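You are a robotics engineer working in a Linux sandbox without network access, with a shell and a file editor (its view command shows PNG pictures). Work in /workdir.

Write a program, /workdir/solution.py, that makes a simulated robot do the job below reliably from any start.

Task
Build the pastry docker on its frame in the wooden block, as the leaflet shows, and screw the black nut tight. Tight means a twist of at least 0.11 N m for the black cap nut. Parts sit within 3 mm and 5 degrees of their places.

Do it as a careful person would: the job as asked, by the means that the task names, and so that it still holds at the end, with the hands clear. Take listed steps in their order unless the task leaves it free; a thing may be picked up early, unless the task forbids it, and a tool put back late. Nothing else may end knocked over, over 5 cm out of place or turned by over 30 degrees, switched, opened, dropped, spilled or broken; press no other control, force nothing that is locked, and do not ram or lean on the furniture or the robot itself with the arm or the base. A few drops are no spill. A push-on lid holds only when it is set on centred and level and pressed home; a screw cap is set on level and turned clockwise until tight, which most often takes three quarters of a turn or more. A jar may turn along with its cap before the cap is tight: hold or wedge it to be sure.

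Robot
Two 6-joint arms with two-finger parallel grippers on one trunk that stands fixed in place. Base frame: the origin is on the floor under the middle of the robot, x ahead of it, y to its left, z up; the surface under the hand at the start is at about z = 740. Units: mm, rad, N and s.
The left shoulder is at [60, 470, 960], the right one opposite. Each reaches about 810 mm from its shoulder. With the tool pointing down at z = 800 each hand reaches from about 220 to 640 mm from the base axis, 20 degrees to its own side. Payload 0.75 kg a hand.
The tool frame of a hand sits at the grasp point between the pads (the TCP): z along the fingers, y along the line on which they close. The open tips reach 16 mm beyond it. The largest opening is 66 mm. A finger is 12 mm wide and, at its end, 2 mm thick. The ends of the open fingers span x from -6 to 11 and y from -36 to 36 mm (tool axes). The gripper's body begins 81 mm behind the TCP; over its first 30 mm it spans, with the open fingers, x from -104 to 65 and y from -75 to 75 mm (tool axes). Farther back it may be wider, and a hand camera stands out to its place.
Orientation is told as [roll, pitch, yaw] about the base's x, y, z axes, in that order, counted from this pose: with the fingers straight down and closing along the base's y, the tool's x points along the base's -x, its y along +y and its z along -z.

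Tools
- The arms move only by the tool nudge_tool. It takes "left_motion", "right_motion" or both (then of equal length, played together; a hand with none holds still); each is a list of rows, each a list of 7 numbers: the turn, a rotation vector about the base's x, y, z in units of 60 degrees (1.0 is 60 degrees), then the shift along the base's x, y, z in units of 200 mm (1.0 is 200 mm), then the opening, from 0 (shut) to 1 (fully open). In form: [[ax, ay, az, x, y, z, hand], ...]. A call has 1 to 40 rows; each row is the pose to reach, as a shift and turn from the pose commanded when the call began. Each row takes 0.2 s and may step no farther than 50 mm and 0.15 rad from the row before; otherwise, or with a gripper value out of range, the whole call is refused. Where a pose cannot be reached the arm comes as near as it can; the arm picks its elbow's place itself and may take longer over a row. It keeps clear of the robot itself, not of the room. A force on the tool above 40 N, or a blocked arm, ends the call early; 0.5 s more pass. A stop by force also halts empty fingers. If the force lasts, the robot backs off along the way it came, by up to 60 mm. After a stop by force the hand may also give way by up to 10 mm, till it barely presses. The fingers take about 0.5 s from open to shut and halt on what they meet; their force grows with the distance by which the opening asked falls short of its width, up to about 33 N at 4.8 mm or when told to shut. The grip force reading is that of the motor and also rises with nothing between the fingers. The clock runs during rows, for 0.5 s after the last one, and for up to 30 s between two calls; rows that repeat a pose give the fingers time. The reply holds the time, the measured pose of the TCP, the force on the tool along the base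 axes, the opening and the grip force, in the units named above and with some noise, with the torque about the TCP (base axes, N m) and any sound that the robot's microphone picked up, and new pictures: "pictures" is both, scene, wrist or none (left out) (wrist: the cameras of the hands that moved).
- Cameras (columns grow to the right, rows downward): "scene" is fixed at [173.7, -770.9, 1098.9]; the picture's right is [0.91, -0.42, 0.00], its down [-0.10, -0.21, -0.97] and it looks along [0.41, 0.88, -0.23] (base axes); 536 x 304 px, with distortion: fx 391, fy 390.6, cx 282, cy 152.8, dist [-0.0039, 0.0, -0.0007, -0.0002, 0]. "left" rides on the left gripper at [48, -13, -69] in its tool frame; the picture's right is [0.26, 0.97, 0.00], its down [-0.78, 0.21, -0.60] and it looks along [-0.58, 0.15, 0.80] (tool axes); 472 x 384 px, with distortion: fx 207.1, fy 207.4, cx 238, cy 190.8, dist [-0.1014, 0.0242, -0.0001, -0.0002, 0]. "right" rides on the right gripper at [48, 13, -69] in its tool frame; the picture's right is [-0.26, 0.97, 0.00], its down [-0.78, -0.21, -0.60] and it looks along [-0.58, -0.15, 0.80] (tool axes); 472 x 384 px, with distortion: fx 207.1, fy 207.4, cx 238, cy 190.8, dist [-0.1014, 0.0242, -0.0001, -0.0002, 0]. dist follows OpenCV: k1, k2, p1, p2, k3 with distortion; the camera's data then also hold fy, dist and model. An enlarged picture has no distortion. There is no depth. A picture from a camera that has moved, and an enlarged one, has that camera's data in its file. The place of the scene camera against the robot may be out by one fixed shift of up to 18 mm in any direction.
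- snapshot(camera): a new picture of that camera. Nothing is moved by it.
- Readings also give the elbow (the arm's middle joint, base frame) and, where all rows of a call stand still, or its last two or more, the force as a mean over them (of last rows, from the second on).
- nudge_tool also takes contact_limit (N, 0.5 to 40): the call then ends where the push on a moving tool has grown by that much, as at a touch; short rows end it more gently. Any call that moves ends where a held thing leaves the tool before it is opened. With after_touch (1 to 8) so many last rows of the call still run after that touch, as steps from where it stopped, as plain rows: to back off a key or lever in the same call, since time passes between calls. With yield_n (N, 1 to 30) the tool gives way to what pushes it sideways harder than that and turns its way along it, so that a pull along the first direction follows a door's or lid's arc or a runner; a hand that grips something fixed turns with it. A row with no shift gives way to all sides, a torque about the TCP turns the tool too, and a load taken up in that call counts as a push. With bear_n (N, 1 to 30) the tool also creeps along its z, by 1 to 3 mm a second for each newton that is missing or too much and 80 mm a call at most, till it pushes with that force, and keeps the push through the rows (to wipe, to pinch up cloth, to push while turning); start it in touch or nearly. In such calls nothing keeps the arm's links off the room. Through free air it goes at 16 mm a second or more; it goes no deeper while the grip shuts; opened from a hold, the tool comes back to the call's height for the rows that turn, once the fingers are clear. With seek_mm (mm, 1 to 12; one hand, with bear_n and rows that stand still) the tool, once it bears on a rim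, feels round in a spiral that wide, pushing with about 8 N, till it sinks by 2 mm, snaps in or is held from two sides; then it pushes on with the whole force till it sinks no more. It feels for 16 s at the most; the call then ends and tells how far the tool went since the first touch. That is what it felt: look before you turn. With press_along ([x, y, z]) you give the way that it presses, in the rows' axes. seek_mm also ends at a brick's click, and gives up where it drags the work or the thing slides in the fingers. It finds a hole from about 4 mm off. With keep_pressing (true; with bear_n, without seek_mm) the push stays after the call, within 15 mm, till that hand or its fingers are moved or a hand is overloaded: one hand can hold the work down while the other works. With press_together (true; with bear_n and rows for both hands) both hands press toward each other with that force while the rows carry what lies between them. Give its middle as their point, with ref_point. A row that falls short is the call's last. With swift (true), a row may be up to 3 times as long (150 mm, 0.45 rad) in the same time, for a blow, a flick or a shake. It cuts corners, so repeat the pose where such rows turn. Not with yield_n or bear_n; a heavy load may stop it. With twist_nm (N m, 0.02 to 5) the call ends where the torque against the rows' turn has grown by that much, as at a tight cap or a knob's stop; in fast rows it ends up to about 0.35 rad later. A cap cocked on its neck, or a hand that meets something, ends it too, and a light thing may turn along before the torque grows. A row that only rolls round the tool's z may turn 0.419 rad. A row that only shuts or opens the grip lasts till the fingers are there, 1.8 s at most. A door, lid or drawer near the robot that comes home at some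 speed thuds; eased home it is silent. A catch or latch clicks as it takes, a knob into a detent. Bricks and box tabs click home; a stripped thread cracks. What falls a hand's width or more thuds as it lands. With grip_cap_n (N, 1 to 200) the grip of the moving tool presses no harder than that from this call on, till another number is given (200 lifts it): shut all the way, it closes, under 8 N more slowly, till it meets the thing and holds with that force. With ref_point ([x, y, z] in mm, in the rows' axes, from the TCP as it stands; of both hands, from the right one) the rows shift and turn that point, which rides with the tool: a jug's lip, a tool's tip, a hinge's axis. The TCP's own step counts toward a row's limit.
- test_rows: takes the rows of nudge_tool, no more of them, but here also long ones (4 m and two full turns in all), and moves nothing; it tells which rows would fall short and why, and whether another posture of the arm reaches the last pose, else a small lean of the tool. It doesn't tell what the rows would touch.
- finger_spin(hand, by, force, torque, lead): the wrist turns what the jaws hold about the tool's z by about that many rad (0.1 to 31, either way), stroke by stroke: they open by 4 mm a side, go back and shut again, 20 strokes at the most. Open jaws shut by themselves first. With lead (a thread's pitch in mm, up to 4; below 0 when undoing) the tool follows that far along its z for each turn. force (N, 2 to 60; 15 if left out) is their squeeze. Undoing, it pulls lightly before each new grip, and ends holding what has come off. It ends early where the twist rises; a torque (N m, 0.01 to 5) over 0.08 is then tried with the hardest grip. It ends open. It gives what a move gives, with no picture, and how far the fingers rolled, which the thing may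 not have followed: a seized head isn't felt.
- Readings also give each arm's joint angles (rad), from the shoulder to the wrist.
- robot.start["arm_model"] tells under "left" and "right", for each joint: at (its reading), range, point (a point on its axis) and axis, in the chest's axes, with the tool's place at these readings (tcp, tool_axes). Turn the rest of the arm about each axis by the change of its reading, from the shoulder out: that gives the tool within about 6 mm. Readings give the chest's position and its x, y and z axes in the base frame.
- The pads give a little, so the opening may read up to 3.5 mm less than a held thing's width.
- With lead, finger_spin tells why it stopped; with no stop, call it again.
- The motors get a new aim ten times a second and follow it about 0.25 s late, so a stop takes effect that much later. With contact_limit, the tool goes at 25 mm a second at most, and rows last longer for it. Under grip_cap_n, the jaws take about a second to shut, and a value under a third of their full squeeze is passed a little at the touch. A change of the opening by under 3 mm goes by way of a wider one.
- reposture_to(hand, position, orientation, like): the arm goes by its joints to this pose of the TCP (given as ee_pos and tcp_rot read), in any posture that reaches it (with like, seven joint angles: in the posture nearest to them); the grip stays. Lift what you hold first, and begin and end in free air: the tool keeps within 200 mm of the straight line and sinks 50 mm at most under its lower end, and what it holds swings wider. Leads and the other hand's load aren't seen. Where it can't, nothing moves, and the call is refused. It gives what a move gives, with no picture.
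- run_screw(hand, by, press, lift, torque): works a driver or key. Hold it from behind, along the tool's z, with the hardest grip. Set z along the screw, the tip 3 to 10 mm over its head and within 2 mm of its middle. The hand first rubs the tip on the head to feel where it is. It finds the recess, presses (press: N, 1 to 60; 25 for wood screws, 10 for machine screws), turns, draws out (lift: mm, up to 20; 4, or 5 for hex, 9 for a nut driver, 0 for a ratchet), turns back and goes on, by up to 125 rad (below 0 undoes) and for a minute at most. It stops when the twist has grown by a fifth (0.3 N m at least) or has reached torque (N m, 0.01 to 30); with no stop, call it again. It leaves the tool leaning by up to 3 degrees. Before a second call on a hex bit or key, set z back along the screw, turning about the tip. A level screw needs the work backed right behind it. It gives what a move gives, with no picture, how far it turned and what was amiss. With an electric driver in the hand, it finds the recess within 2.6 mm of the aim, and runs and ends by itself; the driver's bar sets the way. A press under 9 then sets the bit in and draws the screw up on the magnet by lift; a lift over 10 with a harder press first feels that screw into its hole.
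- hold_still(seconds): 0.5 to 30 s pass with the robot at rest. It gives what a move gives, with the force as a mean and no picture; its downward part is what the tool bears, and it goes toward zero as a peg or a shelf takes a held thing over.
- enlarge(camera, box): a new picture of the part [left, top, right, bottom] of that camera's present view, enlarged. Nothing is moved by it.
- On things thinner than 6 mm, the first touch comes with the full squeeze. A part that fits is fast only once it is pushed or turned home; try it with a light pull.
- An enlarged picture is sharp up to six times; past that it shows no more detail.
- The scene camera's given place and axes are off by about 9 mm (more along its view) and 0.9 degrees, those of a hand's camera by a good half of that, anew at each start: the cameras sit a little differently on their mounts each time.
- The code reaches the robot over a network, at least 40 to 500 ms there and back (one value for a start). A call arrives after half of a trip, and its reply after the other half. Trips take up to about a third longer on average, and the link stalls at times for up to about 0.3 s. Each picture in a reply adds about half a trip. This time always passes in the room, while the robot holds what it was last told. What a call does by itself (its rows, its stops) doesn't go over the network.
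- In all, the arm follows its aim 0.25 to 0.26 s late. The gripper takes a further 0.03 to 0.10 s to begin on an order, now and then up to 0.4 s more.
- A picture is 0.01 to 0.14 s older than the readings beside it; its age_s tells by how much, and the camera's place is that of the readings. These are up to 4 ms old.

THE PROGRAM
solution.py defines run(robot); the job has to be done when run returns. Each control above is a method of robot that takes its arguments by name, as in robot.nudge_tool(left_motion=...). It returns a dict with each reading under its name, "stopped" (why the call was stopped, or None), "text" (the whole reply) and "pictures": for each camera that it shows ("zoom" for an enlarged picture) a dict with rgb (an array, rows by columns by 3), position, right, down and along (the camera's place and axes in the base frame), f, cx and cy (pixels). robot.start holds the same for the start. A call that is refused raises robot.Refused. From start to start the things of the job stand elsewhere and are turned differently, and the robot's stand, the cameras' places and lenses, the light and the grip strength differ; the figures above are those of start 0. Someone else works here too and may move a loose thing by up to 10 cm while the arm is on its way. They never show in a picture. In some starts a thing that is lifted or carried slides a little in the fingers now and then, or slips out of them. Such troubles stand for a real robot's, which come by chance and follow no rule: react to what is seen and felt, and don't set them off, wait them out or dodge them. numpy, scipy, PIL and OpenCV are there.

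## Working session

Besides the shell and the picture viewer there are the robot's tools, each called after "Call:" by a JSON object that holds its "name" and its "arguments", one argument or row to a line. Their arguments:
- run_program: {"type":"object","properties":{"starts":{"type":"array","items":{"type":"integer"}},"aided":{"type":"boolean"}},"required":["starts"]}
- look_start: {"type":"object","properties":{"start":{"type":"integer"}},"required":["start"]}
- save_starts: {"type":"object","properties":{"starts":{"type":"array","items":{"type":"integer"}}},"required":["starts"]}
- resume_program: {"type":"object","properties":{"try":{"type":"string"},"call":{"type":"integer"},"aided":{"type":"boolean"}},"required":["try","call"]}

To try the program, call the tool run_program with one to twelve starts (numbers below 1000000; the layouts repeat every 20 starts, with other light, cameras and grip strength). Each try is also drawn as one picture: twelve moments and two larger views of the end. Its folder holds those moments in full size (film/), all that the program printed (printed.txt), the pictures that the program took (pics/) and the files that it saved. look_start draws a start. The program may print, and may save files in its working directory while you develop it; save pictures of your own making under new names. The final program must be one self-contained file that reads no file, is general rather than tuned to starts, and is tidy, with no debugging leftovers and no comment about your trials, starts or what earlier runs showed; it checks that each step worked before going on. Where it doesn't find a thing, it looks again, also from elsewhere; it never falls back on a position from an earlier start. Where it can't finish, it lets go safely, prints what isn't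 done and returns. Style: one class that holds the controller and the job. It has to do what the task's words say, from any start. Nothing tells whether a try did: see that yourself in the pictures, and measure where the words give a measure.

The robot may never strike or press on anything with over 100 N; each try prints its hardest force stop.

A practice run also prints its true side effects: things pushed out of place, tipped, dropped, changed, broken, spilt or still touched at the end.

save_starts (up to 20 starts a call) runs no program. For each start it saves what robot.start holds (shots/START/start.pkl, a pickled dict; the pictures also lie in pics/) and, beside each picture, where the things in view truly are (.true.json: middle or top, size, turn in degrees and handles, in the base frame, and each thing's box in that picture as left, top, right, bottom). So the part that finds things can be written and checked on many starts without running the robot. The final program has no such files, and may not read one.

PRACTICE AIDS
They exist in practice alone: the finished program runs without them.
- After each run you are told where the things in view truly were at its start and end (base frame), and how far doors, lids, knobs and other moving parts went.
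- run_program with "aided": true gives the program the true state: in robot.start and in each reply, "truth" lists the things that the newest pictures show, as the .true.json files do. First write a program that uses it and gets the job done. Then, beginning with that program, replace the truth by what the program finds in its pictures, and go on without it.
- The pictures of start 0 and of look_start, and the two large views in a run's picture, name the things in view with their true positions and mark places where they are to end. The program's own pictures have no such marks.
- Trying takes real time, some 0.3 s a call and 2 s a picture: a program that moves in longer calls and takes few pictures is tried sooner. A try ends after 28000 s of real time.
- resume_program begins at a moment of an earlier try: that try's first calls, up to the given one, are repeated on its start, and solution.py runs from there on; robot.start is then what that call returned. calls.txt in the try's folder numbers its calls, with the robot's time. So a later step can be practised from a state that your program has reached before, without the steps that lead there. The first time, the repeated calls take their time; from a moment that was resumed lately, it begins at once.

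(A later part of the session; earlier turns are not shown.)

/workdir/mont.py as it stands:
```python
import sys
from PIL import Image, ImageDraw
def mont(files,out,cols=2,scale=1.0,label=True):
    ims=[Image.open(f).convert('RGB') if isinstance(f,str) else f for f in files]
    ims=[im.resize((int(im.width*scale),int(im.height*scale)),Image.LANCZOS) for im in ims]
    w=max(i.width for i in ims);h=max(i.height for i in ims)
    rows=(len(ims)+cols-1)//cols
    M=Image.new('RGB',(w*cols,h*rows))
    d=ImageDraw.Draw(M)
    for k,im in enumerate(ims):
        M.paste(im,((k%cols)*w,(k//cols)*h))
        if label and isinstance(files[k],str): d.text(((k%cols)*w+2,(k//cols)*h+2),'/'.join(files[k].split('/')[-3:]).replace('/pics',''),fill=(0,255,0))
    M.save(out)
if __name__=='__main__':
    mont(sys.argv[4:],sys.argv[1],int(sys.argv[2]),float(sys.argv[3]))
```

Call:
{"name": "run_program", "arguments": {
  "starts": [1,3,5,8],
  "aided": true
}}

```text
start 1: the program ran to its end; ended at 996 s after 509 calls; force stops 0; side effects: none; picture: runs/016_start1/film.png
truly, at the start (base frame, mm): spiked wheel middle [508.0, 210.0, 754.0], turned -90.0 degrees; red spacer middle [644.0, -209.0, 754.0], turned -101.0 degrees; spiked wheel middle [529.0, -197.0, 754.0], turned -89.0 degrees; red spacer middle [621.0, 205.0, 754.0], turned -90.0 degrees; spiked wheel middle [616.0, 292.0, 754.0], turned -70.0 degrees; red spacer middle [508.0, -283.0, 754.0], turned -101.0 degrees; spiked wheel middle [617.0, -296.0, 754.0], turned -94.0 degrees; black cap nut middle [511.0, 298.0, 757.0], turned -90.0 degrees; docker frame middle [536.0, -13.0, 817.0], turned -90.0 degrees; wooden assembly block middle [536.0, 0.0, 783.0], turned -90.0 degrees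; yellow cutting board middle [566.0, 250.0, 744.0], turned -90.0 degrees
truly, at the end (base frame, mm): spiked wheel middle [539.0, 65.0, 789.0], turned -120.0 degrees; spiked wheel middle [541.0, 65.0, 829.0], turned -62.0 degrees; red spacer middle [540.0, 65.0, 799.0], turned -128.0 degrees; spiked wheel middle [540.0, 65.0, 809.0], turned -122.0 degrees; spiked wheel middle [541.0, 65.0, 849.0], turned -63.0 degrees; black cap nut middle [541.0, 65.0, 864.0], turned -61.0 degrees; yellow cutting board middle [566.0, 250.0, 744.0], turned -90.0 degrees; yellow cutting board middle [576.0, -247.0, 744.0], turned -101.0 degrees; docker frame middle [538.0, -14.0, 817.0], turned -92.0 degrees
 tilt 0 yaw 147.0
[465 897s] nut from tip [-0.29 -1.09 -8.21]
[466 901s] twist [0.03, 0.02, 0.02] [-5.1, 2.8, 0.4]
[469 907s] seen nut [540.02  71.22 859.85] axis [ 0.66 -0.08] score 0.47
[469 907s]    TRUE black cap nut [540.0, 64.0, 865.0] tilt 1 yaw 47.0
[470 910s] nut from tip [ 0.43 -1.3  -8.43]
[471 914s] twist [0.03, 0.07, 0.06] [-5.7, 3.9, 1.2]
[474 919s] seen nut [541.7   71.99 859.58] axis [ 0.41 -1.77] score 0.46
[474 919s]    TRUE black cap nut [541.0, 64.0, 865.0] tilt 1 yaw -52.0
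[475 922s] nut from tip [ 2.1  -0.53 -8.7 ]
[476 927s] twist [0.07, 0.12, 0.01] [4.6, -2.9, 0.8]
[479 933s] seen nut [541.11  71.76 859.57] axis [0.27 0.59] score 0.48
[479 933s]    TRUE black cap nut [541.0, 65.0, 865.0] tilt 1 yaw -152.0
[480 936s] nut from tip [ 1.52 -0.76 -8.7 ]
[481 940s] twist [0.07, 0.04, 0.04] [5.0, -3.9, 1.3]
[484 945s] seen nut [540.95  71.7  858.4 ] axis [-0.37 -0.13] score 0.45
[484 945s]    TRUE black cap nut [540.0, 64.0, 864.0] tilt 1 yaw 108.0
[485 948s] nut from tip [ 1.36 -0.82 -9.88]
[486 952s] twist [-0.02, -0.02, 0.06] [-4.3, 2.2, 0.0]
[489 958s] seen nut [540.23  72.14 859.03] axis [ 0.34 -1.39] score 0.47
[489 958s]    TRUE black cap nut [540.0, 65.0, 864.0] tilt 1 yaw 10.0
[490 961s] nut from tip [ 0.63 -0.37 -9.25]
  [491] STOPPED nudge_tool stopped in row 12 (left hand): the torque grew by the amount asked; the commanded pose is now the measured one
  [491] nudge_tool: stopped in row 12 (left hand): the torque grew by the amount asked; the commanded pose is now the measured one
[495 970s] seen nut [542.49  71.26 856.62] axis [2.44 1.6 ] score 0.37
[495 970s]    TRUE black cap nut [541.0, 65.0, 864.0] tilt 1 yaw -51.0
[497 972s] seen nut [540.93  72.6  859.13] axis [ 1.64 -0.24] score 0.57
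[497 972s]    TRUE black cap nut [541.0, 65.0, 864.0] tilt 1 yaw -51.0
[498 974s] settle [ 1.42 -0.86  2.98] [-0.4  -0.31  0.09]
[499 976s] settle [-0.59  1.18 -2.2 ] [ 0.21  0.06 -0.23]
[500 977s] settle [-0.83  0.07 -0.41] [ 0.29  0.32 -0.13]
[501 979s] nut from tip [ 1.33  0.09 -9.15]
[502 981s] twist [0.1, 0.03, 0.25] [4.6, -5.0, -0.1]
[503 983s] twist [-0.13, -0.04, 0.2] [1.5, -2.8, 0.2]
[504 985s] twist [0.01, 0.03, 0.23] [3.3, -3.1, -1.3]
[505 987s] twist [-0.13, -0.02, 0.29] [2.3, -3.4, -2.1]
The nut bears a twist of 0.17 N m.
[508 990s] seen nut [541.19  72.98 859.42] axis [ 1.95 -0.44] score 0.54
[508 990s]    TRUE black cap nut [541.0, 65.0, 864.0] tilt 2 yaw -61.0
[508 990s] === LEVEL 8
The docker is built and its nut is tight.

start 3: the program ran to its end; ended at 65 s after 35 calls; force stops 0; side effects: none; picture: runs/016_start3/film.png
truly, at the start (base frame, mm): spiked wheel middle [508.0, 210.0, 754.0], turned -90.0 degrees; red spacer middle [648.0, -198.0, 754.0], turned -99.0 degrees; spiked wheel middle [533.0, -190.0, 754.0], turned -87.0 degrees; red spacer middle [621.0, 205.0, 754.0], turned -90.0 degrees; spiked wheel middle [616.0, 292.0, 754.0], turned -70.0 degrees; red spacer middle [515.0, -277.0, 754.0], turned -99.0 degrees; spiked wheel middle [625.0, -286.0, 754.0], turned -92.0 degrees; black cap nut middle [511.0, 298.0, 757.0], turned -90.0 degrees; docker frame middle [536.0, -13.0, 817.0], turned -90.0 degrees; wooden assembly block middle [536.0, 0.0, 783.0], turned -90.0 degrees; yellow cutting board middle [581.0, -238.0, 744.0], turned -99.0 degrees; yellow cutting board middle [566.0, 250.0, 744.0], turned -90.0 degrees
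truly, at the end (base frame, mm): spiked wheel middle [508.0, 210.0, 754.0], turned -90.0 degrees; red spacer middle [648.0, -198.0, 754.0], turned -99.0 degrees; spiked wheel middle [533.0, -190.0, 754.0], turned -87.0 degrees; red spacer middle [621.0, 205.0, 754.0], turned -90.0 degrees; spiked wheel middle [616.0, 292.0, 754.0], turned -70.0 degrees; red spacer middle [515.0, -277.0, 754.0], turned -99.0 degrees; spiked wheel middle [625.0, -286.0, 754.0], turned -92.0 degrees; black cap nut middle [511.0, 298.0, 757.0], turned -90.0 degrees; yellow cutting board middle [566.0, 250.0, 744.0], turned -90.0 degrees; yellow cutting board middle [581.0, -238.0, 744.0], turned -99.0 degrees; docker frame middle [536.0, -13.0, 817.0], turned -90.0 degrees; wooden assembly block middle [536.0, 0.0, 783.0], turned -90.0 degrees
[4 6s] seen fingers [ 493.37 -268.05  888.67] axis [21.41  9.78] score 0.91
[6 8s] scan [('wheel', [623.0, -291.0]), ('wheel', [536.0, -191.0]), ('spacer', [651.0, -202.0]), ('spacer', [515.0, -278.0])]
[7 8s] seen wheel [ 535.04 -191.6   747.98] axis [ 0.55 -0.99] score 0.75
[7 8s]    TRUE spiked wheel [533.0, -190.0, 754.0] tilt 0 yaw -87.0
[7 8s] calibration [-0.   -0.02 -0.02 -1.06 -0.06 -0.49  0.02 -0.   -0.01] rms 0.09
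[9 11s] seen wheel [ 535.8  -195.86  748.22] axis [0.21 0.16] score 0.71
[9 11s]    TRUE spiked wheel [533.0, -190.0, 754.0] tilt 0 yaw -87.0
[9 11s] calibration [-0.    0.36 -0.67 -0.46 -0.07 -2.08 -0.06  0.14 -0.03] rms 0.38
[11 14s] seen wheel [ 538.14 -190.39  749.78] axis [-0.11 -0.86] score 0.75
[11 14s]    TRUE spiked wheel [533.0, -190.0, 754.0] tilt 0 yaw -87.0
[11 14s] calibration [ 0.    0.29 -0.14 -1.33 -1.04 -0.91 -0.38  0.66 -0.01] rms 0.46
[13 18s] seen wheel [ 538.51 -194.78  747.45] axis [0.24 0.2 ] score 0.74
[13 18s]    TRUE spiked wheel [533.0, -190.0, 754.0] tilt 0 yaw -87.0
[13 18s] calibration [ 0.    0.07 -0.33 -1.6  -0.86 -0.63 -0.56  0.83 -0.03] rms 0.55
[15 22s] seen wheel [ 540.34 -194.6   750.11] axis [ 0.13 -0.01] score 0.79
[15 22s]    TRUE spiked wheel [533.0, -190.0, 754.0] tilt 0 yaw -87.0
[15 22s] calibration [-0.   -0.07 -0.06 -1.59 -0.97 -0.49 -0.49  0.79 -0.03] rms 0.53
[17 25s] seen wheel [ 539.69 -195.01  750.49] axis [-0.02 -0.06] score 0.76
[17 25s]    TRUE spiked wheel [533.0, -190.0, 754.0] tilt 0 yaw -87.0
[17 25s] calibration [-0.   -0.06 -0.16 -1.61 -0.89 -0.49 -0.5   0.82 -0.03] rms 0.51
[19 29s] scan [('wheel', [636.0, -290.0]), ('wheel', [543.0, -193.0]), ('spacer', [662.0, -199.0]), ('spacer', [524.0, -281.0])]
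[22 35s] seen fingers [483.7  271.66 888.37] axis [21.05 -9.51] score 0.39
[24 40s] seen fingers [314.48  61.29 877.26] axis [ 12.29 -19.55] score 0.3
[26 44s] seen fingers [263.47 263.   890.76] axis [ 16.78 -16.92] score 0.34
[28 47s] seen fingers [365.13 418.16 888.12] axis [22.87 -3.93] score 0.38
[30 52s] seen fingers [563.61 443.02 892.53] axis [23.32 -1.04] score 0.69
[32 56s] seen fingers [496.43 104.   889.85] axis [ 17.48 -14.94] score 0.33
[34 60s] seen fingers [603.74 282.66 884.07] axis [21.78 -7.68] score 0.35
Not done: the left arm found no wheel to calibrate on. Still to fit: wheel, spacer, wheel, spacer, wheel, spacer, wheel, nut.

start 5: the program ran to its end; ended at 769 s after 436 calls; force stops 0; side effects: docker frame tipped; picture: runs/016_start5/film.png
truly, at the start (base frame, mm): spiked wheel middle [511.0, 197.0, 754.0], turned -89.0 degrees; red spacer middle [625.0, -182.0, 754.0], turned -85.0 degrees; spiked wheel middle [511.0, -202.0, 754.0], turned -73.0 degrees; red spacer middle [624.0, 195.0, 754.0], turned -89.0 degrees; spiked wheel middle [617.0, 282.0, 754.0], turned -69.0 degrees; red spacer middle [513.0, -290.0, 754.0], turned -85.0 degrees; spiked wheel middle [622.0, -273.0, 754.0], turned -78.0 degrees; black cap nut middle [512.0, 285.0, 757.0], turned -89.0 degrees; docker frame middle [536.0, -13.0, 817.0], turned -90.0 degrees; yellow cutting board middle [569.0, -237.0, 744.0], turned -85.0 degrees; wooden assembly block middle [536.0, 0.0, 783.0], turned -90.0 degrees; yellow cutting board middle [568.0, 238.0, 744.0], turned -89.0 degrees
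truly, at the end (base frame, mm): spiked wheel middle [323.0, 83.0, 765.0], turned -140.0 degrees; red spacer middle [356.0, 44.0, 764.0], turned -139.0 degrees; spiked wheel middle [350.0, 52.0, 765.0], turned -140.0 degrees; red spacer middle [330.0, 75.0, 764.0], turned -140.0 degrees; spiked wheel middle [337.0, 68.0, 765.0], turned -140.0 degrees; red spacer middle [343.0, 60.0, 764.0], turned -139.0 degrees; spiked wheel middle [363.0, 37.0, 765.0], turned -140.0 degrees; black cap nut middle [375.0, 22.0, 765.0], turned -140.0 degrees; yellow cutting board middle [569.0, -237.0, 744.0], turned -85.0 degrees; yellow cutting board middle [568.0, 238.0, 744.0], turned -89.0 degrees; docker frame middle [281.0, 12.0, 758.0], turned -140.0 degrees; wooden assembly block middle [540.0, -1.0, 783.0], turned -92.0 degrees
368 616s] settle [-0.69  0.73 -0.96] [ 0.22  0.19 -0.34]
[371 619s] seen nut [512.01 261.42 777.85] axis [-0.59 -0.26] score 0.54
[371 619s]    TRUE black cap nut [513.0, 284.0, 785.0] tilt 0 yaw -89.0
[371 619s] held [4.22 0.1  4.55] axis [-0.4  -0.   -0.91] width 24.6
[373 624s] seen tip [535.    37.97 865.94] axis [ 1.54 -0.23] score 0.76
[374 624s] seen nut [533.53  38.45 905.83] axis [-6.5   6.71] score 0.57
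[374 624s]    TRUE black cap nut [542.0, 64.0, 915.0] tilt 7 yaw -57.0
[374 624s] held [2.98 0.45 6.24] axis [-0.38  0.01 -0.93] width 24.6
[376 630s] from tip [ 0.81 -1.33  5.47]
[377 632s] from tip [ 0.67 -0.67  4.5 ]
[378 635s] from tip [-0.07 -0.81  1.86]
[379 639s] from tip [ 2.02 -2.6  -0.64]
[380 642s] from tip [-1.61 -1.65 -0.8 ]
[381 642s] seen nut [531.07  35.52 866.37] axis [-4.    9.55] score 0.31
[381 642s]    TRUE black cap nut [542.0, 62.0, 874.0] tilt 5 yaw -57.0
[383 644s] seen tip [532.09  38.87 865.33] axis [1.13 0.08] score 0.81
[384 644s] seen nut [536.11  36.76 901.72] axis [-5.57  6.45] score 0.47
[384 644s]    TRUE black cap nut [545.0, 62.0, 911.0] tilt 7 yaw -57.0
[384 644s] held [2.95 0.6  6.42] axis [-0.38  0.   -0.92] width 24.6
[386 650s] from tip [ 1.16 -2.74  4.28]
[387 653s] from tip [ 1.35 -1.91  2.93]
[388 655s] from tip [ 0.91 -2.    2.44]
[389 658s] from tip [-0.9   0.82  0.59]
[390 660s] from tip [-0.65  0.38  1.11]
[391 663s] from tip [ 2.28 -1.89 -0.68]
[392 666s] from tip [-0.4   0.93 -4.5 ]
[393 666s] seen nut [525.01  37.87 864.73] axis [2.6  3.03] score 0.33
[393 666s]    TRUE black cap nut [540.0, 65.0, 870.0] tilt 1 yaw -57.0
[395 669s] seen tip [535.08  41.26 858.08] axis [ 1.18 -0.08] score 0.18
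[396 669s] seen tip [521.82  48.94 843.28] axis [0.92 0.14] score 0.34
[398 680s] set down [ 7.   -9.78 15.04]
[402 686s] scan []
[404 690s] scan [('nut', [365.0, 2.0])]
[407 698s] scan []
[409 701s] scan [('nut', [370.0, 31.0])]
[412 710s] scan []
[414 716s] scan []
[416 720s] scan []
[418 722s] seen wheel [324.63  67.41 819.65] axis [0.13 0.03] score 0.2
[418 722s]    TRUE spiked wheel [337.0, 68.0, 765.0] tilt 88 yaw -140.0
[420 726s] seen wheel [168.86 -15.2  820.02] axis [-0.01 -0.05] score 0.08
[420 726s]    TRUE spiked wheel [323.0, 83.0, 765.0] tilt 87 yaw -140.0
[422 733s] scan []
[424 738s] scan []
[427 746s] scan []
[429 752s] scan []
[431 756s] scan [('wheel', [325.0, 99.0]), ('nut', [373.0, 35.0])]
[433 760s] scan []
[435 765s] scan []
Not done: the frame's axle was not found. Still to fit: nut.

start 8: the program ran to its end; ended at 557 s after 336 calls; force stops 0; side effects: docker frame tipped; picture: runs/016_start8/film.png
truly, at the start (base frame, mm): spiked wheel middle [508.0, 210.0, 754.0], turned -90.0 degrees; red spacer middle [653.0, -212.0, 754.0], turned -104.0 degrees; spiked wheel middle [539.0, -194.0, 754.0], turned -92.0 degrees; red spacer middle [621.0, 205.0, 754.0], turned -90.0 degrees; spiked wheel middle [616.0, 292.0, 754.0], turned -70.0 degrees; red spacer middle [513.0, -279.0, 754.0], turned -104.0 degrees; spiked wheel middle [622.0, -297.0, 754.0], turned -97.0 degrees; black cap nut middle [511.0, 298.0, 757.0], turned -90.0 degrees; docker frame middle [536.0, -13.0, 817.0], turned -90.0 degrees; yellow cutting board middle [583.0, -246.0, 744.0], turned -104.0 degrees; wooden assembly block middle [536.0, 0.0, 783.0], turned -90.0 degrees
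truly, at the end (base frame, mm): spiked wheel middle [303.0, 78.0, 765.0], turned -137.0 degrees; spiked wheel middle [332.0, 49.0, 765.0], turned -137.0 degrees; spiked wheel middle [317.0, 63.0, 765.0], turned -137.0 degrees; spiked wheel middle [345.0, 33.0, 765.0], turned -138.0 degrees; black cap nut middle [358.0, 20.0, 765.0], turned -136.0 degrees; yellow cutting board middle [566.0, 250.0, 744.0], turned -90.0 degrees; yellow cutting board middle [583.0, -245.0, 744.0], turned -104.0 degrees; docker frame middle [265.0, 4.0, 758.0], turned -136.0 degrees; wooden assembly block middle [538.0, 0.0, 783.0], turned -91.0 degrees
can []
[269 423s] scan [('nut', [566.0, 48.0])]
[271 427s] scan [('nut', [555.0, 66.0])]
[272 427s] seen nut [555.54  58.08 751.17] axis [-0.1  -0.04] score 0.26
[272 427s]    TRUE black cap nut [511.0, 298.0, 757.0] tilt 0 yaw -90.0
[274 432s] scan [('nut', [520.0, 289.0])]
[275 432s] seen nut [515.97 290.82 752.34] axis [-0.05 -0.11] score 0.69
[275 432s]    TRUE black cap nut [511.0, 298.0, 757.0] tilt 0 yaw -90.0
[278 437s] seen nut [514.72 290.95 753.  ] axis [0.08 0.01] score 0.64
[278 437s]    TRUE black cap nut [511.0, 298.0, 757.0] tilt 0 yaw -90.0
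[278 437s] calibration [ 0.   -0.22 -0.55  2.09 -1.07 -1.34 -0.23  0.48  0.08] rms 0.67
[279 440s] settle [0.42 0.29 1.39] [ 0.21 -0.5  -0.31]
[280 441s] settle [0.22 2.01 1.03] [ 0.45 -0.17 -0.27]
[281 442s] settle [ 0.67 -0.68  0.9 ] [-0.15 -0.12 -0.05]
[284 445s] seen nut [518.89 290.43 777.4 ] axis [-1.53  1.  ] score 0.59
[284 445s]    TRUE black cap nut [512.0, 298.0, 782.0] tilt 0 yaw -90.0
[284 445s] held [1.04 0.37 6.26] axis [-0.38  0.01 -0.93] width 24.5
[286 450s] seen tip [542.09  56.9  870.39] axis [ 1.56 -0.13] score 0.85
[287 450s] seen nut [546.03  52.63 921.99] axis [-6.35  6.81] score 0.54
[287 450s]    TRUE black cap nut [544.0, 61.0, 926.0] tilt 8 yaw -60.0
[287 450s] held [1.01 0.18 6.24] axis [-0.37  0.01 -0.93] width 24.5
[289 454s] from tip [-0.19  1.03  3.13]
[290 457s] from tip [ 0.82 -0.74  2.79]
[291 459s] from tip [ 0.05 -0.18  0.64]
[292 462s] from tip [ 2.15  1.27 -4.48]
[293 462s] seen nut [538.23  58.41 869.29] axis [ 2.96 -1.57] score 0.34
[293 462s]    TRUE black cap nut [542.0, 66.0, 870.0] tilt 2 yaw -61.0
[295 464s] seen tip [534.5   58.74 871.72] axis [ 1.65 -0.11] score 0.23
[296 464s] seen tip [524.72  63.89 854.84] axis [ 1.73 -0.28] score 0.41
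[298 474s] set down [  9.99 -10.64  22.53]
[302 480s] scan [('nut', [530.0, 109.0])]
[304 483s] scan []
[307 491s] scan []
[309 494s] scan [('nut', [349.0, 30.0])]
[312 502s] scan []
[314 507s] scan []
[316 511s] scan []
[318 513s] seen wheel [311.04  86.65 818.22] axis [ 0.03 -0.08] score 0.15
[318 513s]    TRUE spiked wheel [303.0, 78.0, 765.0] tilt 89 yaw -137.0
[320 517s] seen wheel [186.81 -39.79 815.26] axis [-0.    0.02] score 0.1
[320 517s]    TRUE spiked wheel [303.0, 78.0, 765.0] tilt 89 yaw -137.0
[322 523s] scan []
[324 527s] scan []
[327 535s] scan []
[329 540s] scan []
[331 544s] scan [('nut', [351.0, 34.0])]
[333 548s] scan []
[335 552s] scan []
Not done: the frame's axle was not found. Still to fit: nut.
```

```bash
cd /workdir; python mont.py v/a.png 4 0.8 runs/016_start3/fit_0{04,22,24,30}_fingers.jpg runs/016_start5/fit_{374_nut,381_nut,393_nut,395_tip}.jpg runs/016_start8/fit_{287_nut,293_nut,295_tip,272_nut}.jpg
```

```text
(no output)
```

View /workdir/v/a.png

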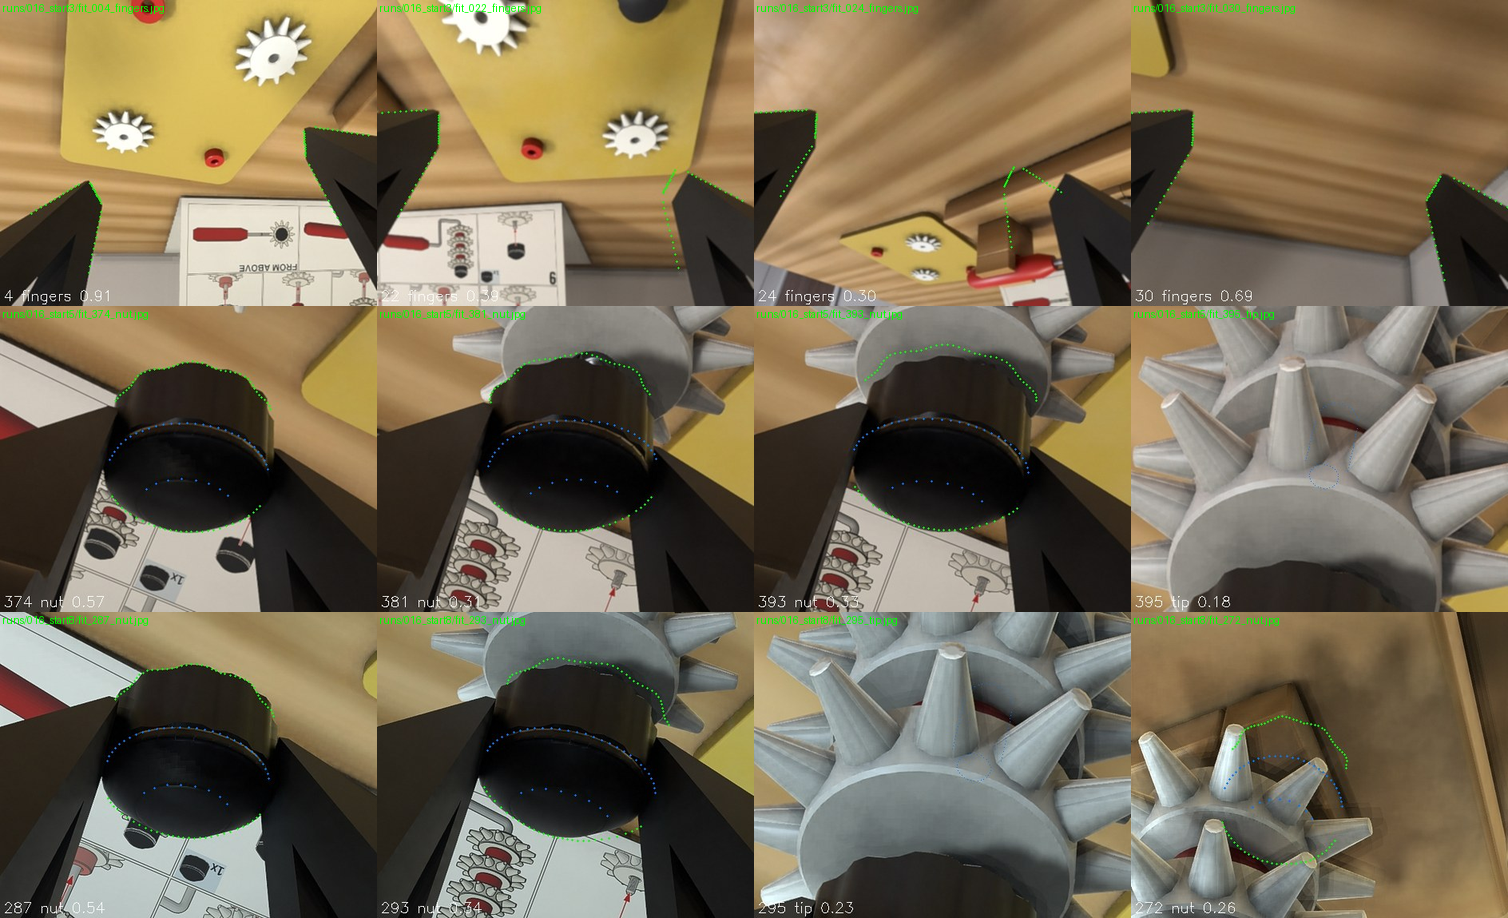

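```bash
cd /workdir && for s in 1; do grep -v "calibration\|TRUE\|settle" runs/016_start$s/printed.txt | cut -c1-170 | sed -n '17,215p'; done
```

```text
[35 64s] seen wheel [507.64 215.67 747.3 ] axis [-0.07 -0.  ] score 0.6
[37 69s] scan [('wheel', [617.0, 298.0]), ('wheel', [507.0, 216.0]), ('spacer', [622.0, 209.0]), ('nut', [511.0, 305.0])]
[39 73s] scan [('spacer', [627.0, 213.0])]
[41 76s] seen collar [538.1   72.11 782.51] axis [ 0.01 -0.06] score 0.91
[42 76s] seen tip [538.19  71.91 863.64] axis [-0.08 -0.07] score 0.83
[44 80s] scan [('wheel', [509.0, 215.0]), ('spacer', [625.0, 208.0]), ('nut', [511.0, 305.0])]
[45 80s] seen wheel [507.78 215.75 746.89] axis [-0.13  0.11] score 0.65
[48 87s] seen wheel [506.76 216.14 747.25] axis [ 0.08 -0.01] score 0.74
[52 93s] seen wheel [507.64 215.26 772.98] axis [0.2  0.49] score 0.68
[52 93s] held [5.55 0.36 1.08] axis [-0.41  0.01 -0.91] width 49.9
[54 97s] seen tip [537.97  71.76 864.83] axis [-0.29 -0.05] score 0.84
[55 97s] seen wheel [536.15  72.5  905.41] axis [ 0.32 -0.23] score 0.62
[55 97s] held [5.59 0.34 1.1 ] axis [-0.41  0.01 -0.91] width 49.9
[57 102s] from tip [-0.09  0.18  1.22]
[58 104s] from tip [-0.92  0.06 -7.06]
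[60 105s] seen wheel [537.15  71.39 850.  ] axis [ 0.08 -0.13] score 0.66
[60 105s] held [5.67 0.3  0.93] axis [-0.41  0.01 -0.91] width 49.9
[60 105s] from tip [ -0.46   0.15 -13.75]
[60 105s] from tip [ -0.46   0.15 -13.75]
[61 109s] from tip [ -0.08   0.03 -81.01]
[64 113s] seen wheel [538.95  71.79 784.29] axis [-0.21  0.02] score 0.62
[64 113s] === LEVEL 1
[66 117s] scan [('wheel', [618.0, 301.0]), ('spacer', [623.0, 212.0])]
[67 117s] seen spacer [620.64 213.04 748.03] axis [ 0.35 -0.39] score 0.64
[70 123s] seen spacer [620.3  212.72 747.82] axis [ 0.25 -0.33] score 0.68
[74 128s] seen spacer [620.58 213.78 770.13] axis [ 0.62 -0.51] score 0.78
[74 128s] held [6.15 0.49 2.66] axis [-0.42 -0.   -0.91] width 18.1
[76 133s] seen tip [538.5   71.52 865.01] axis [-0.2  -0.02] score 0.81
[77 133s] seen spacer [537.25  69.05 903.54] axis [ 0.11 -0.1 ] score 0.74
[77 133s] held [6.17 0.46 2.65] axis [-0.42  0.   -0.91] width 18.1
[79 137s] from tip [-0.7  -0.95  3.07]
[80 139s] from tip [-1.96 -0.06  2.18]
[81 140s] from tip [ 1.32 -0.66  5.91]
[82 142s] from tip [0.97 0.63 2.86]
[83 143s] from tip [-1.76  1.98  0.3 ]
[84 145s] from tip [ 0.08 -0.18 -4.04]
[86 147s] seen spacer [538.05  70.69 853.68] axis [-0.36  0.02] score 0.76
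[86 147s] held [6.16 0.48 2.68] axis [-0.42 -0.   -0.91] width 18.1
[86 147s] from tip [ -0.14  -0.46 -11.67]
[86 147s] from tip [ -0.14  -0.46 -11.67]
[87 150s] from tip [  0.49  -0.41 -69.84]
[90 153s] seen spacer [539.17  71.81 795.09] axis [ 0.76 -0.05] score 0.57
[90 153s] === LEVEL 2
[92 158s] scan [('wheel', [616.0, 299.0])]
[93 158s] seen wheel [614.43 299.7  748.01] axis [ 0.09 -0.05] score 0.64
[96 165s] seen wheel [613.58 300.09 748.34] axis [ 0.17 -0.07] score 0.74
[101 172s] seen wheel [613.03 299.93 771.55] axis [ 0.26 -0.34] score 0.69
[101 172s] held [3.82 0.43 1.37] axis [-0.41 -0.01 -0.91] width 49.7
[103 178s] seen tip [540.76  71.62 866.81] axis [0.96 0.16] score 0.8
[104 178s] seen wheel [537.43  71.41 903.7 ] axis [-0.02 -0.1 ] score 0.59
[104 178s] held [3.77 0.44 1.53] axis [-0.41 -0.01 -0.91] width 49.7
[106 183s] from tip [-0.52  0.17  3.16]
[107 185s] from tip [ 0.14  0.44 -6.22]
[109 186s] seen wheel [541.04  71.23 855.09] axis [-0.4  -0.21] score 0.64
[109 186s] held [3.85 0.41 1.36] axis [-0.41 -0.01 -0.91] width 49.7
[109 186s] from tip [  0.57   0.5  -12.25]
[109 186s] from tip [  0.57   0.5  -12.25]
[110 190s] from tip [ -1.63  -0.43 -60.37]
[113 193s] seen wheel [539.44  71.75 805.77] axis [1.55 0.15] score 0.65
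[113 193s] === LEVEL 3
[116 202s] scan [('wheel', [631.0, -287.0]), ('wheel', [534.0, -191.0]), ('spacer', [657.0, -198.0]), ('spacer', [519.0, -275.0])]
[117 202s] seen spacer [ 517.18 -275.86  747.46] axis [0.45 0.14] score 0.73
[120 208s] seen spacer [ 516.87 -275.79  747.76] axis [0.42 0.18] score 0.76
[124 214s] seen spacer [ 516.62 -274.22  774.12] axis [ 0.45 -0.27] score 0.77
[124 214s] held [ 3.47 -0.49  1.8 ] axis [-0.41  0.01 -0.91] width 17.9
[126 222s] set down [ 0.49  2.14 -0.26]
[127 223s] set down [ 1.4   3.8  -0.13]
[132 236s] scan [('spacer', [361.0, -2.0])]
[133 236s] seen spacer [361.24  -2.35 741.8 ] axis [ 0.13 -0.29] score 0.8
[136 242s] seen spacer [363.96  -1.66 746.34] axis [ 0.2  -0.25] score 0.03
[139 247s] scan [('spacer', [362.0, -51.0])]
[140 247s] seen spacer [364.64 -53.33 741.79] axis [-0.06 -0.11] score 0.75
[143 253s] seen spacer [365.41 -52.46 742.68] axis [-0.05 -0.09] score 0.76
[148 260s] seen spacer [365.53 -52.91 764.3 ] axis [0.11 0.21] score 0.72
[148 260s] held [5.22 0.42 2.41] axis [-0.4   0.   -0.92] width 17.6
[150 266s] seen tip [540.75  71.47 866.54] axis [1.39 0.06] score 0.77
[151 266s] seen spacer [539.76  73.84 906.73] axis [-0.18 -0.53] score 0.72
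[151 266s] held [5.18 0.47 2.51] axis [-0.41 -0.   -0.91] width 17.6
[153 270s] from tip [1.24 0.32 4.07]
[154 272s] from tip [0.25 0.41 1.87]
[155 274s] from tip [ 1.41 -0.59 -1.78]
[156 276s] from tip [-0.42  0.67 -6.77]
[158 278s] seen spacer [540.59  71.45 853.36] axis [-0.01 -0.17] score 0.74
[158 278s] held [5.17 0.47 2.57] axis [-0.4   0.   -0.91] width 17.6
[158 278s] from tip [ -0.21   0.87 -13.43]
[158 278s] from tip [ -0.21   0.87 -13.43]
[159 280s] from tip [ -1.18  -0.57 -49.  ]
[162 284s] seen spacer [539.52  71.52 815.82] axis [1.11 0.23] score 0.52
[162 284s] === LEVEL 4
[165 293s] scan [('wheel', [633.0, -288.0]), ('wheel', [540.0, -189.0]), ('spacer', [658.0, -198.0])]
[166 293s] seen wheel [ 537.87 -189.5   748.04] axis [ 0.   -0.06] score 0.77
[169 300s] seen wheel [ 537.12 -190.01  748.25] axis [0.02 0.07] score 0.78
[173 306s] seen wheel [ 537.32 -190.76  771.58] axis [-0.67  1.2 ] score 0.75
[173 306s] held [ 4.12 -0.65  0.96] axis [-0.41  0.03 -0.91] width 49.5
[175 315s] set down [1.11 2.08 1.67]
[180 328s] scan [('wheel', [358.0, -3.0])]
[181 328s] seen wheel [360.06  -4.32 742.52] axis [0.02 0.14] score 0.65
[184 334s] seen wheel [360.03  -4.32 742.63] axis [-0.16  0.22] score 0.64
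[189 341s] seen wheel [361.02  -1.88 763.51] axis [-0.48 -0.44] score 0.64
[189 341s] held [6.14 0.43 1.68] axis [-0.41 -0.01 -0.91] width 49.8
[191 347s] seen tip [541.37  71.57 866.09] axis [ 1.65 -0.06] score 0.79
[192 347s] seen wheel [541.16  72.26 907.22] axis [-0.03 -0.11] score 0.55
[192 347s] held [6.15 0.4  1.67] axis [-0.41 -0.01 -0.91] width 49.8
[194 352s] from tip [ 0.47 -0.2   3.25]
[195 354s] from tip [ 1.48 -1.38 -1.88]
[196 356s] from tip [-1.01 -0.19 -4.99]
[198 357s] seen wheel [540.62  73.47 856.53] axis [ 3.59 -3.88] score 0.22
[200 360s] seen tip [541.27  71.78 866.21] axis [ 1.68 -0.14] score 0.8
[201 360s] seen wheel [542.67  68.66 909.86] axis [-1.1  3.7] score 0.15
[203 368s] set down [ 1.6  -3.66  2.76]
[207 375s] seen wheel [537.28  68.15 815.7 ] axis [ 0.58 -0.21] score 0.06
[209 378s] seen wheel [542.8   73.13 812.63] axis [-0.02 -0.02] score 0.1
[211 382s] seen wheel [542.36  70.63 815.68] axis [-0.76  0.12] score 0.11
[213 388s] scan [('wheel', [362.0, 2.0]), ('nut', [361.0, 25.0])]
[214 388s] seen wheel [364.26  -0.02 742.36] axis [-0.05  0.15] score 0.6
[217 394s] seen wheel [363.97  -0.04 742.18] axis [-0.08  0.24] score 0.62
[223 403s] seen wheel [362.42   1.25 764.06] axis [0.41 0.02] score 0.64
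[223 403s] held [4.99 0.38 1.25] axis [-0.4   0.   -0.92] width 50.0
[225 408s] seen tip [541.4   71.51 866.03] axis [ 1.73 -0.1 ] score 0.78
[226 408s] seen wheel [540.83  71.64 905.26] axis [ 0.15 -0.27] score 0.57
[226 408s] held [5.09 0.37 1.14] axis [-0.41  0.   -0.91] width 50.0
[228 412s] from tip [0.   0.22 4.64]
[229 415s] from tip [-0.25  0.11 -4.85]
[231 416s] seen wheel [540.84  70.94 853.96] axis [ 0.21 -0.17] score 0.67
[231 416s] held [5.16 0.34 1.03] axis [-0.4   0.   -0.91] width 50.0
[231 416s] from tip [ -0.65   0.22 -12.34]
[231 416s] from tip [ -0.65   0.22 -12.34]
[232 419s] from tip [ -1.42  -0.21 -39.69]
[235 422s] seen wheel [540.08  71.33 825.44] axis [ 1.48 -0.02] score 0.59
[235 422s] === LEVEL 5
[238 432s] scan [('wheel', [629.0, -289.0]), ('spacer', [656.0, -199.0])]
[239 432s] seen spacer [ 652.84 -200.1   748.77] axis [0.33 0.17] score 0.76
[242 438s] seen spacer [ 653.04 -199.93  748.98] axis [0.33 0.18] score 0.79
[246 443s] seen spacer [ 652.84 -199.35  770.27] axis [0.34 0.28] score 0.76
[246 443s] held [ 4.19 -0.46  2.77] axis [-0.41  0.   -0.91] width 17.6
[248 451s] set down [1.16 4.01 1.72]
[253 464s] scan [('spacer', [359.0, -0.0])]
[254 464s] seen spacer [361.09  -2.32 741.4 ] axis [ 0.05 -0.33] score 0.78
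[257 470s] seen spacer [360.89  -2.02 741.65] axis [-0.   -0.08] score 0.8
[263 478s] seen spacer [359.98  -1.52 765.32] axis [0.19 0.03] score 0.76
[263 478s] held [5.67 0.46 2.23] axis [-0.41 -0.   -0.91] width 17.7
[265 483s] seen tip [541.13  71.64 866.25] axis [ 1.68 -0.16] score 0.83
[266 483s] seen spacer [542.73  73.12 906.  ] axis [-0.12 -0.65] score 0.68
[266 483s] held [5.73 0.47 2.16] axis [-0.41 -0.   -0.91] width 17.7
[268 488s] from tip [-0.12  0.95  3.54]
[269 490s] from tip [-0.93 -0.74  2.36]
[270 491s] from tip [-0.89 -0.66  2.47]
[271 493s] from tip [ 0.13 -0.65  3.28]
[272 495s] from tip [ 1.57 -0.63 -1.21]
[273 497s] from tip [-0.15  0.54 -4.71]
[275 499s] seen spacer [541.46  70.04 854.69] axis [-0.12  0.44] score 0.72
[275 499s] held [5.71 0.48 2.23] axis [-0.41 -0.   -0.91] width 17.7
[275 499s] from tip [  0.25  -0.69 -11.97]
[275 499s] from tip [  0.25  -0.69 -11.97]
[276 501s] from tip [  0.57  -0.07 -31.07]
[279 504s] seen spacer [541.5   72.17 835.48] axis [0.68 0.12] score 0.55
[279 504s] === LEVEL 6
[282 514s] scan [('wheel', [630.0, -287.0])]
[283 514s] seen wheel [ 627.19 -287.37  748.83] axis [0.13 0.25] score 0.76
[286 520s] seen wheel [ 626.82 -287.26  749.08] axis [0.06 0.1 ] score 0.67
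[290 526s] seen wheel [ 625.49 -288.39  772.11] axis [-0.35  1.45] score 0.65
[290 526s] held [ 3.31 -0.64  0.64] axis [-0.41  0.02 -0.91] width 49.9
[292 535s] set down [2.04 2.21 0.91]
[297 547s] scan [('wheel', [360.0, -3.0]), ('nut', [360.0, 22.0])]
[298 547s] seen wheel [361.89  -3.85 742.13] axis [-0.03  0.09] score 0.62
[301 554s] seen wheel [361.25  -3.65 742.31] axis [-0.07  0.15] score 0.69
[306 562s] seen wheel [362.21  -1.18 764.7 ] axis [-0.8  -0.87] score 0.6
[306 562s] held [2.07 0.48 1.32] axis [-0.39 -0.01 -0.92] width 50.0
[308 567s] seen tip [541.9   71.36 866.19] axis [ 1.23 -0.32] score 0.82
[309 567s] seen wheel [540.34  73.33 903.14] axis [ 0.21 -0.3 ] score 0.51
[309 567s] held [2.15 0.44 1.24] axis [-0.39 -0.01 -0.92] width 50.0
[311 572s] from tip [ 1.88 -0.29  4.31]
[312 573s] from tip [ 0.01 -0.42  3.52]
[313 575s] from tip [ 1.28 -2.11  0.  ]
[314 577s] from tip [ 0.79 -1.6   0.07]
[316 579s] seen tip [541.02  71.63 865.83] axis [ 0.58 -0.32] score 0.81
[317 579s] seen wheel [541.99  71.84 904.35] axis [ 0.18 -0.43] score 0.55
[317 579s] held [2.22 0.43 1.16] axis [-0.4  -0.01 -0.92] width 50.0
[319 584s] from tip [-0.12 -0.34  3.63]
[320 586s] from tip [ 2.6  -0.97 -1.09]
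[321 588s] from tip [-2.58  1.42 -9.37]
[323 589s] seen wheel [540.59  70.99 853.66] axis [ 0.51 -1.76] score 0.59
[323 589s] held [2.45 0.4  0.91] axis [-0.42 -0.01 -0.91] width 50.0
[323 589s] from tip [ -0.03   0.33 -12.56]
[323 589s] from tip [ -0.03   0.33 -12.56]
[324 591s] from tip [ -0.21   0.14 -21.05]
[327 594s] seen wheel [541.09  71.24 845.11] axis [ 1.07 -0.13] score 0.66
[327 594s] === LEVEL 7
[329 599s] scan []
[331 604s] scan [('nut', [511.0, 304.0])]
[332 604s] seen nut [509.09 304.57 749.29] axis [ 0.19 -0.07] score 0.63
[335 610s] seen nut [507.95 304.32 749.73] axis [ 0.24 -0.17] score 0.59
[339 616s] seen nut [511.67 302.95 775.78] axis [-1.43  1.25] score 0.52
[339 616s] held [3.11 0.47 6.32] axis [-0.38  0.01 -0.92] width 24.7
[341 621s] seen tip [540.53  72.27 868.81] axis [ 1.19 -0.15] score 0.78
[342 621s] seen nut [540.85  66.18 904.09] axis [-2.88  3.88] score 0.48
[342 621s] held [3.13 0.45 6.41] axis [-0.38  0.02 -0.92] width 24.5
[344 627s] from tip [-0.18 -1.11  5.35]
[345 629s] from tip [-0.19  0.55  0.57]
```

```bash
cd /workdir && grep -A1 "seen wheel" runs/016_start1/printed.txt | sed -n '/\[192 /,/\[214 /p' | cut -c1-150; python mont.py v/a.png 4 0.8 runs/016_start1/fit_{136_spacer,192_wheel,198_wheel,201_wheel,207_wheel,209_wheel,309_wheel,162_spacer}.jpg; for s in 5 8; do echo == $s; grep -v "calibration\|TRUE\|settle\|held\|scan" runs/016_start$s/printed.txt | cut -c1-120 | sed -n '17,300p' | awk '/from tip|LEVEL|score 0\.[0-4]|set down|STOP/' | sed 's/from tip//' | tr '\n' ';' | sed 's/=== LEVEL/\n/g' | sed 's/  */ /g'; done
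```

```text
[192 347s] seen wheel [541.16  72.26 907.22] axis [-0.03 -0.11] score 0.55
[192 347s]    TRUE spiked wheel [540.0, 65.0, 911.0] tilt 0 yaw -60.0
--
[198 357s] seen wheel [540.62  73.47 856.53] axis [ 3.59 -3.88] score 0.22
[198 357s]    TRUE spiked wheel [541.0, 64.0, 860.0] tilt 10 yaw -59.0
--
[201 360s] seen wheel [542.67  68.66 909.86] axis [-1.1  3.7] score 0.15
[201 360s]    TRUE spiked wheel [540.0, 63.0, 910.0] tilt 10 yaw -59.0
--
[207 375s] seen wheel [537.28  68.15 815.7 ] axis [ 0.58 -0.21] score 0.06
[207 375s]    TRUE spiked wheel [538.0, 64.0, 809.0] tilt 2 yaw -119.0
[209 378s] seen wheel [542.8   73.13 812.63] axis [-0.02 -0.02] score 0.1
[209 378s]    TRUE spiked wheel [538.0, 64.0, 809.0] tilt 2 yaw -119.0
[211 382s] seen wheel [542.36  70.63 815.68] axis [-0.76  0.12] score 0.11
[211 382s]    TRUE spiked wheel [538.0, 64.0, 809.0] tilt 2 yaw -119.0
--
[214 388s] seen wheel [364.26  -0.02 742.36] axis [-0.05  0.15] score 0.6
== 5
[57 92s] [-1.92 0.86 0.36];[58 93s] [ 0.48 -0.77 4.48];[59 95s] [0.26 1.69 1.72];[60 96s] [ 0.41 -0.38 4.81];[61 98s] [ 2.58 -0.63 0.15];[62 100s] [-0.22 2.15 -7.86];[64 101s] [ -0.6 0.76 -13.98];[64 101s] [ -0.6 0.76 -13.98];[65 105s] [ 0.76 0.91 -80.38];[68 108s] 
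 1;[84 132s] [-1.1 0.48 0.26];[85 133s] [-0.23 0.35 0.87];[86 135s] [ 0.29 0.61 -5.38];[88 136s] [ 1.67 0.7 -12.45];[88 136s] [ 1.67 0.7 -12.45];[89 139s] [ 0.74 0.99 -68.95];[92 143s] 
 2;[107 168s] [ 1.32 -1.06 4.55];[108 170s] [-0.85 0.9 3.21];[109 171s] [-0.2 0.08 4.17];[110 173s] [ 1.52 -0.39 -1.93];[111 175s] [ 0.81 0.1 -1.78];[116 181s] [-0.05 -1.09 2.52];[117 182s] [-0.82 0.7 3.93];[118 183s] [0.11 0.97 4.47];[119 185s] [0.12 1.06 3. ];[120 186s] [ 1.31 -1.04 5.3 ];[121 188s] [ 1.45 -0.08 -1.22];[122 190s] [-0.67 1.35 -9.29];[124 191s] seen wheel [532.33 38.16 850.35] axis [ 0.8 -0.02] score 0.17;[127 194s] seen wheel [530.54 37.55 906.01] axis [ 1.86 -0.48] score 0.17;[129 201s] set down [ 1.63 -3.54 1.15];[133 207s] seen wheel [527.81 35. 788.66] axis [-0.28 -0.56] score 0.1;[135 210s] seen wheel [533.26 40.68 787.91] axis [0.66 0.07] score 0.1;[137 214s] seen wheel [530.57 37.62 790.47] axis [-0.64 -0.45] score 0.08;[152 239s] [ 0.96 -0.7 5.18];[153 240s] [ 0.42 -1.12 4.26];[154 241s] [-2.28 1.27 0.35];[155 243s] [ 2.03 -1.66 4.13];[156 244s] [ 0.29 -1.03 2.59];[157 246s] [ 2.1 -0.96 0.72];[158 248s] [ 0.72 -0.91 0.44];[163 254s] [0.71 0.2 3.23];[164 256s] [ 2.94 0.08 -0.14];[165 258s] [-0.91 0.56 -5.51];[167 259s] [ 0.91 0.66 -10.82];[167 259s] [ 0.91 0.66 -10.82];[168 262s] [ 0.42 1.22 -60.38];[171 265s] 
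 3;[184 292s] set down [0.63 3.76 2.02];[202 324s] [ 1.45 -0.61 5.88];[203 325s] [1.1 0.61 3.66];[204 326s] [-0.85 -0.11 2.81];[205 328s] [ 2.14 -1.78 -0.16];[206 330s] [-1.09 1.81 -5.71];[208 332s] [ -0.79 0.79 -12.76];[208 332s] [ -0.79 0.79 -12.76];[209 334s] [ 0.34 0.61 -48.16];[212 337s] 
 4;[225 367s] set down [1.92 2.84 3.06];[243 400s] [0.27 0.38 2.74];[244 402s] [ 1.03 0.34 -1.07];[245 404s] [ 0.36 1.05 -7.12];[247 405s] seen wheel [534.25 39.89 854.22] axis [0.99 2.02] score 0.14;[250 407s] seen wheel [538.84 31.35 899.75] axis [0.45 3.21] score 0.15;[252 414s] set down [-1.03 -2.77 0.51];[256 420s] seen wheel [532.09 39.73 814.1 ] axis [0.37 0.03] score 0.17;[258 424s] seen wheel [536.41 39.86 807.47] axis [-0.38 0.18] score 0.12;[260 428s] seen wheel [533.44 36.65 808.59] axis [-0.47 -0.53] score 0.12;[276 454s] [-0.54 0.58 3.89];[277 456s] [-0.11 0.96 -7.21];[279 457s] [ 2.24 -0.09 -11.13];[279 457s] [ 2.24 -0.09 -11.13];[280 460s] [ 1.04 0.13 -40.05];[283 463s] 
 5;[296 492s] set down [0.99 2.14 2.12];[315 524s] [-1.04 -0.35 2.37];[316 525s] [-0.17 0.14 3.18];[317 527s] [ 1.24 0.43 -4.86];[319 529s] [ 0.02 1.14 -13.78];[319 529s] [ 0.02 1.14 -13.78];[320 531s] [ 0.93 0.88 -31.08];[323 534s] 
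 6;[336 562s] set down [1.08 3.28 1.86];[354 595s] [ 0.3 -0.14 5.95];[355 597s] [-1.16 0.89 -8.22];[357 598s] [ 0.97 0.41 -11.75];[357 598s] [ 0.97 0.41 -11.75];[358 600s] [ 0.81 0.67 -19.83];[361 603s] 
 7;[376 630s] [ 0.81 -1.33 5.47];[377 632s] [ 0.67 -0.67 4.5 ];[378 635s] [-0.07 -0.81 1.86];[379 639s] [ 2.02 -2.6 -0.64];[380 642s] [-1.61 -1.65 -0.8 ];[381 642s] seen nut [531.07 35.52 866.37] axis [-4. 9.55] score 0.31;[384 644s] seen nut [536.11 36.76 901.72] axis [-5.57 6.45] score 0.47;[386 650s] [ 1.16 -2.74 4.28];[387 653s] [ 1.35 -1.91 2.93];[388 655s] [ 0.91 -2. 2.44];[389 658s] [-0.9 0.82 0.59];[390 660s] [-0.65 0.38 1.11];[391 663s] [ 2.28 -1.89 -0.68];[392 666s] [-0.4 0.93 -4.5 ];[393 666s] seen nut [525.01 37.87 864.73] axis [2.6 3.03] score 0.33;[395 669s] seen tip [535.08 41.26 858.08] axis [ 1.18 -0.08] score 0.18;[396 669s] seen tip [521.82 48.94 843.28] axis [0.92 0.14] score 0.34;[398 680s] set down [ 7. -9.78 15.04];[418 722s] seen wheel [324.63 67.41 819.65] axis [0.13 0.03] score 0.2;[420 726s] seen wheel [168.86 -15.2 820.02] axis [-0.01 -0.05] score 0.08;== 8
[57 84s] [-0.38 -0.72 3.88];[58 86s] [ 0.21 0.22 -3.73];[60 87s] [ 0.99 0.4 -12.04];[60 87s] [ 0.99 0.4 -12.04];[61 90s] [ 0.25 0.17 -79.5 ];[64 93s] 
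 1;[79 114s] [ 0.13 -0.38 3.93];[80 115s] [-0.53 -0.45 -8.28];[82 117s] [ 0.49 -0.03 -12.22];[82 117s] [ 0.49 -0.03 -12.22];[83 119s] [ -1.36 -0.26 -71.69];[86 122s] 
 2;[101 146s] [0.18 0.89 2.64];[102 147s] [-0.59 0.97 -0.48];[103 149s] [-0.23 -0.76 3.5 ];[104 150s] [ 1.69 -1.38 -1.47];[105 152s] [-1.09 0.71 -6.07];[107 154s] [ -0.08 1.26 -12.09];[107 154s] [ -0.08 1.26 -12.09];[108 156s] [ -0.74 0.22 -60.89];[111 159s] 
 3;[124 183s] set down [0.61 2.41 0.43];[142 212s] [ 0.32 -0.21 3.77];[143 213s] [ 1.73 -0.55 -1.84];[144 215s] [-0.17 0.81 -6.23];[146 216s] [ 0.29 -0.5 -11.71];[146 216s] [ 0.29 -0.5 -11.71];[147 219s] [ 0.27 0.06 -49.78];[150 221s] 
 4;[163 249s] set down [0.61 3.27 1.69];[181 280s] [-0.55 0.4 2.35];[182 281s] [-0.11 0.58 -5.9 ];[184 283s] [ -0.01 -0.05 -11.87];[184 283s] [ -0.01 -0.05 -11.87];[185 285s] [ -1.01 0.09 -39.6 ];[188 288s] 
 5;[201 313s] set down [1.49 1.84 0.73];[219 342s] [-0.17 -0.24 4.39];[220 344s] [ 1.09 -0.54 -1.61];[221 345s] [-0.62 0.6 -7.85];[223 347s] [ -0.75 0.66 -15.49];[223 347s] [ -0.75 0.66 -15.49];[224 348s] [ -0.09 -0.49 -29.96];[227 351s] seen spacer [544.13 56.9 836.44] axis [ 1.35 -0.01] score 0.49;[227 351s] 
 6;[240 378s] set down [1.42 2.44 2.09];[258 408s] [0.76 0.36 3.56];[259 410s] [ 0.06 0.09 -5.17];[261 411s] [ 0.05 0.22 -11.97];[261 411s] [ 0.05 0.22 -11.97];[262 413s] [ -0.66 0.17 -19.85];[265 416s] 
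 7;[272 427s] seen nut [555.54 58.08 751.17] axis [-0.1 -0.04] score 0.26;[289 454s] [-0.19 1.03 3.13];[290 457s] [ 0.82 -0.74 2.79];[291 459s] [ 0.05 -0.18 0.64];[292 462s] [ 2.15 1.27 -4.48];[293 462s] seen nut [538.23 58.41 869.29] axis [ 2.96 -1.57] score 0.34;[295 464s] seen tip [534.5 58.74 871.72] axis [ 1.65 -0.11] score 0.23;[296 464s] seen tip [524.72 63.89 854.84] axis [ 1.73 -0.28] score 0.41;[298 474s] set down [ 9.99 -10.64 22.53];[318 513s] seen wheel [311.04 86.65 818.22] axis [ 0.03 -0.08] score 0.15;[320 517s] seen wheel [186.81 -39.79 815.26] axis [-0. 0.02] score 0.1;
```

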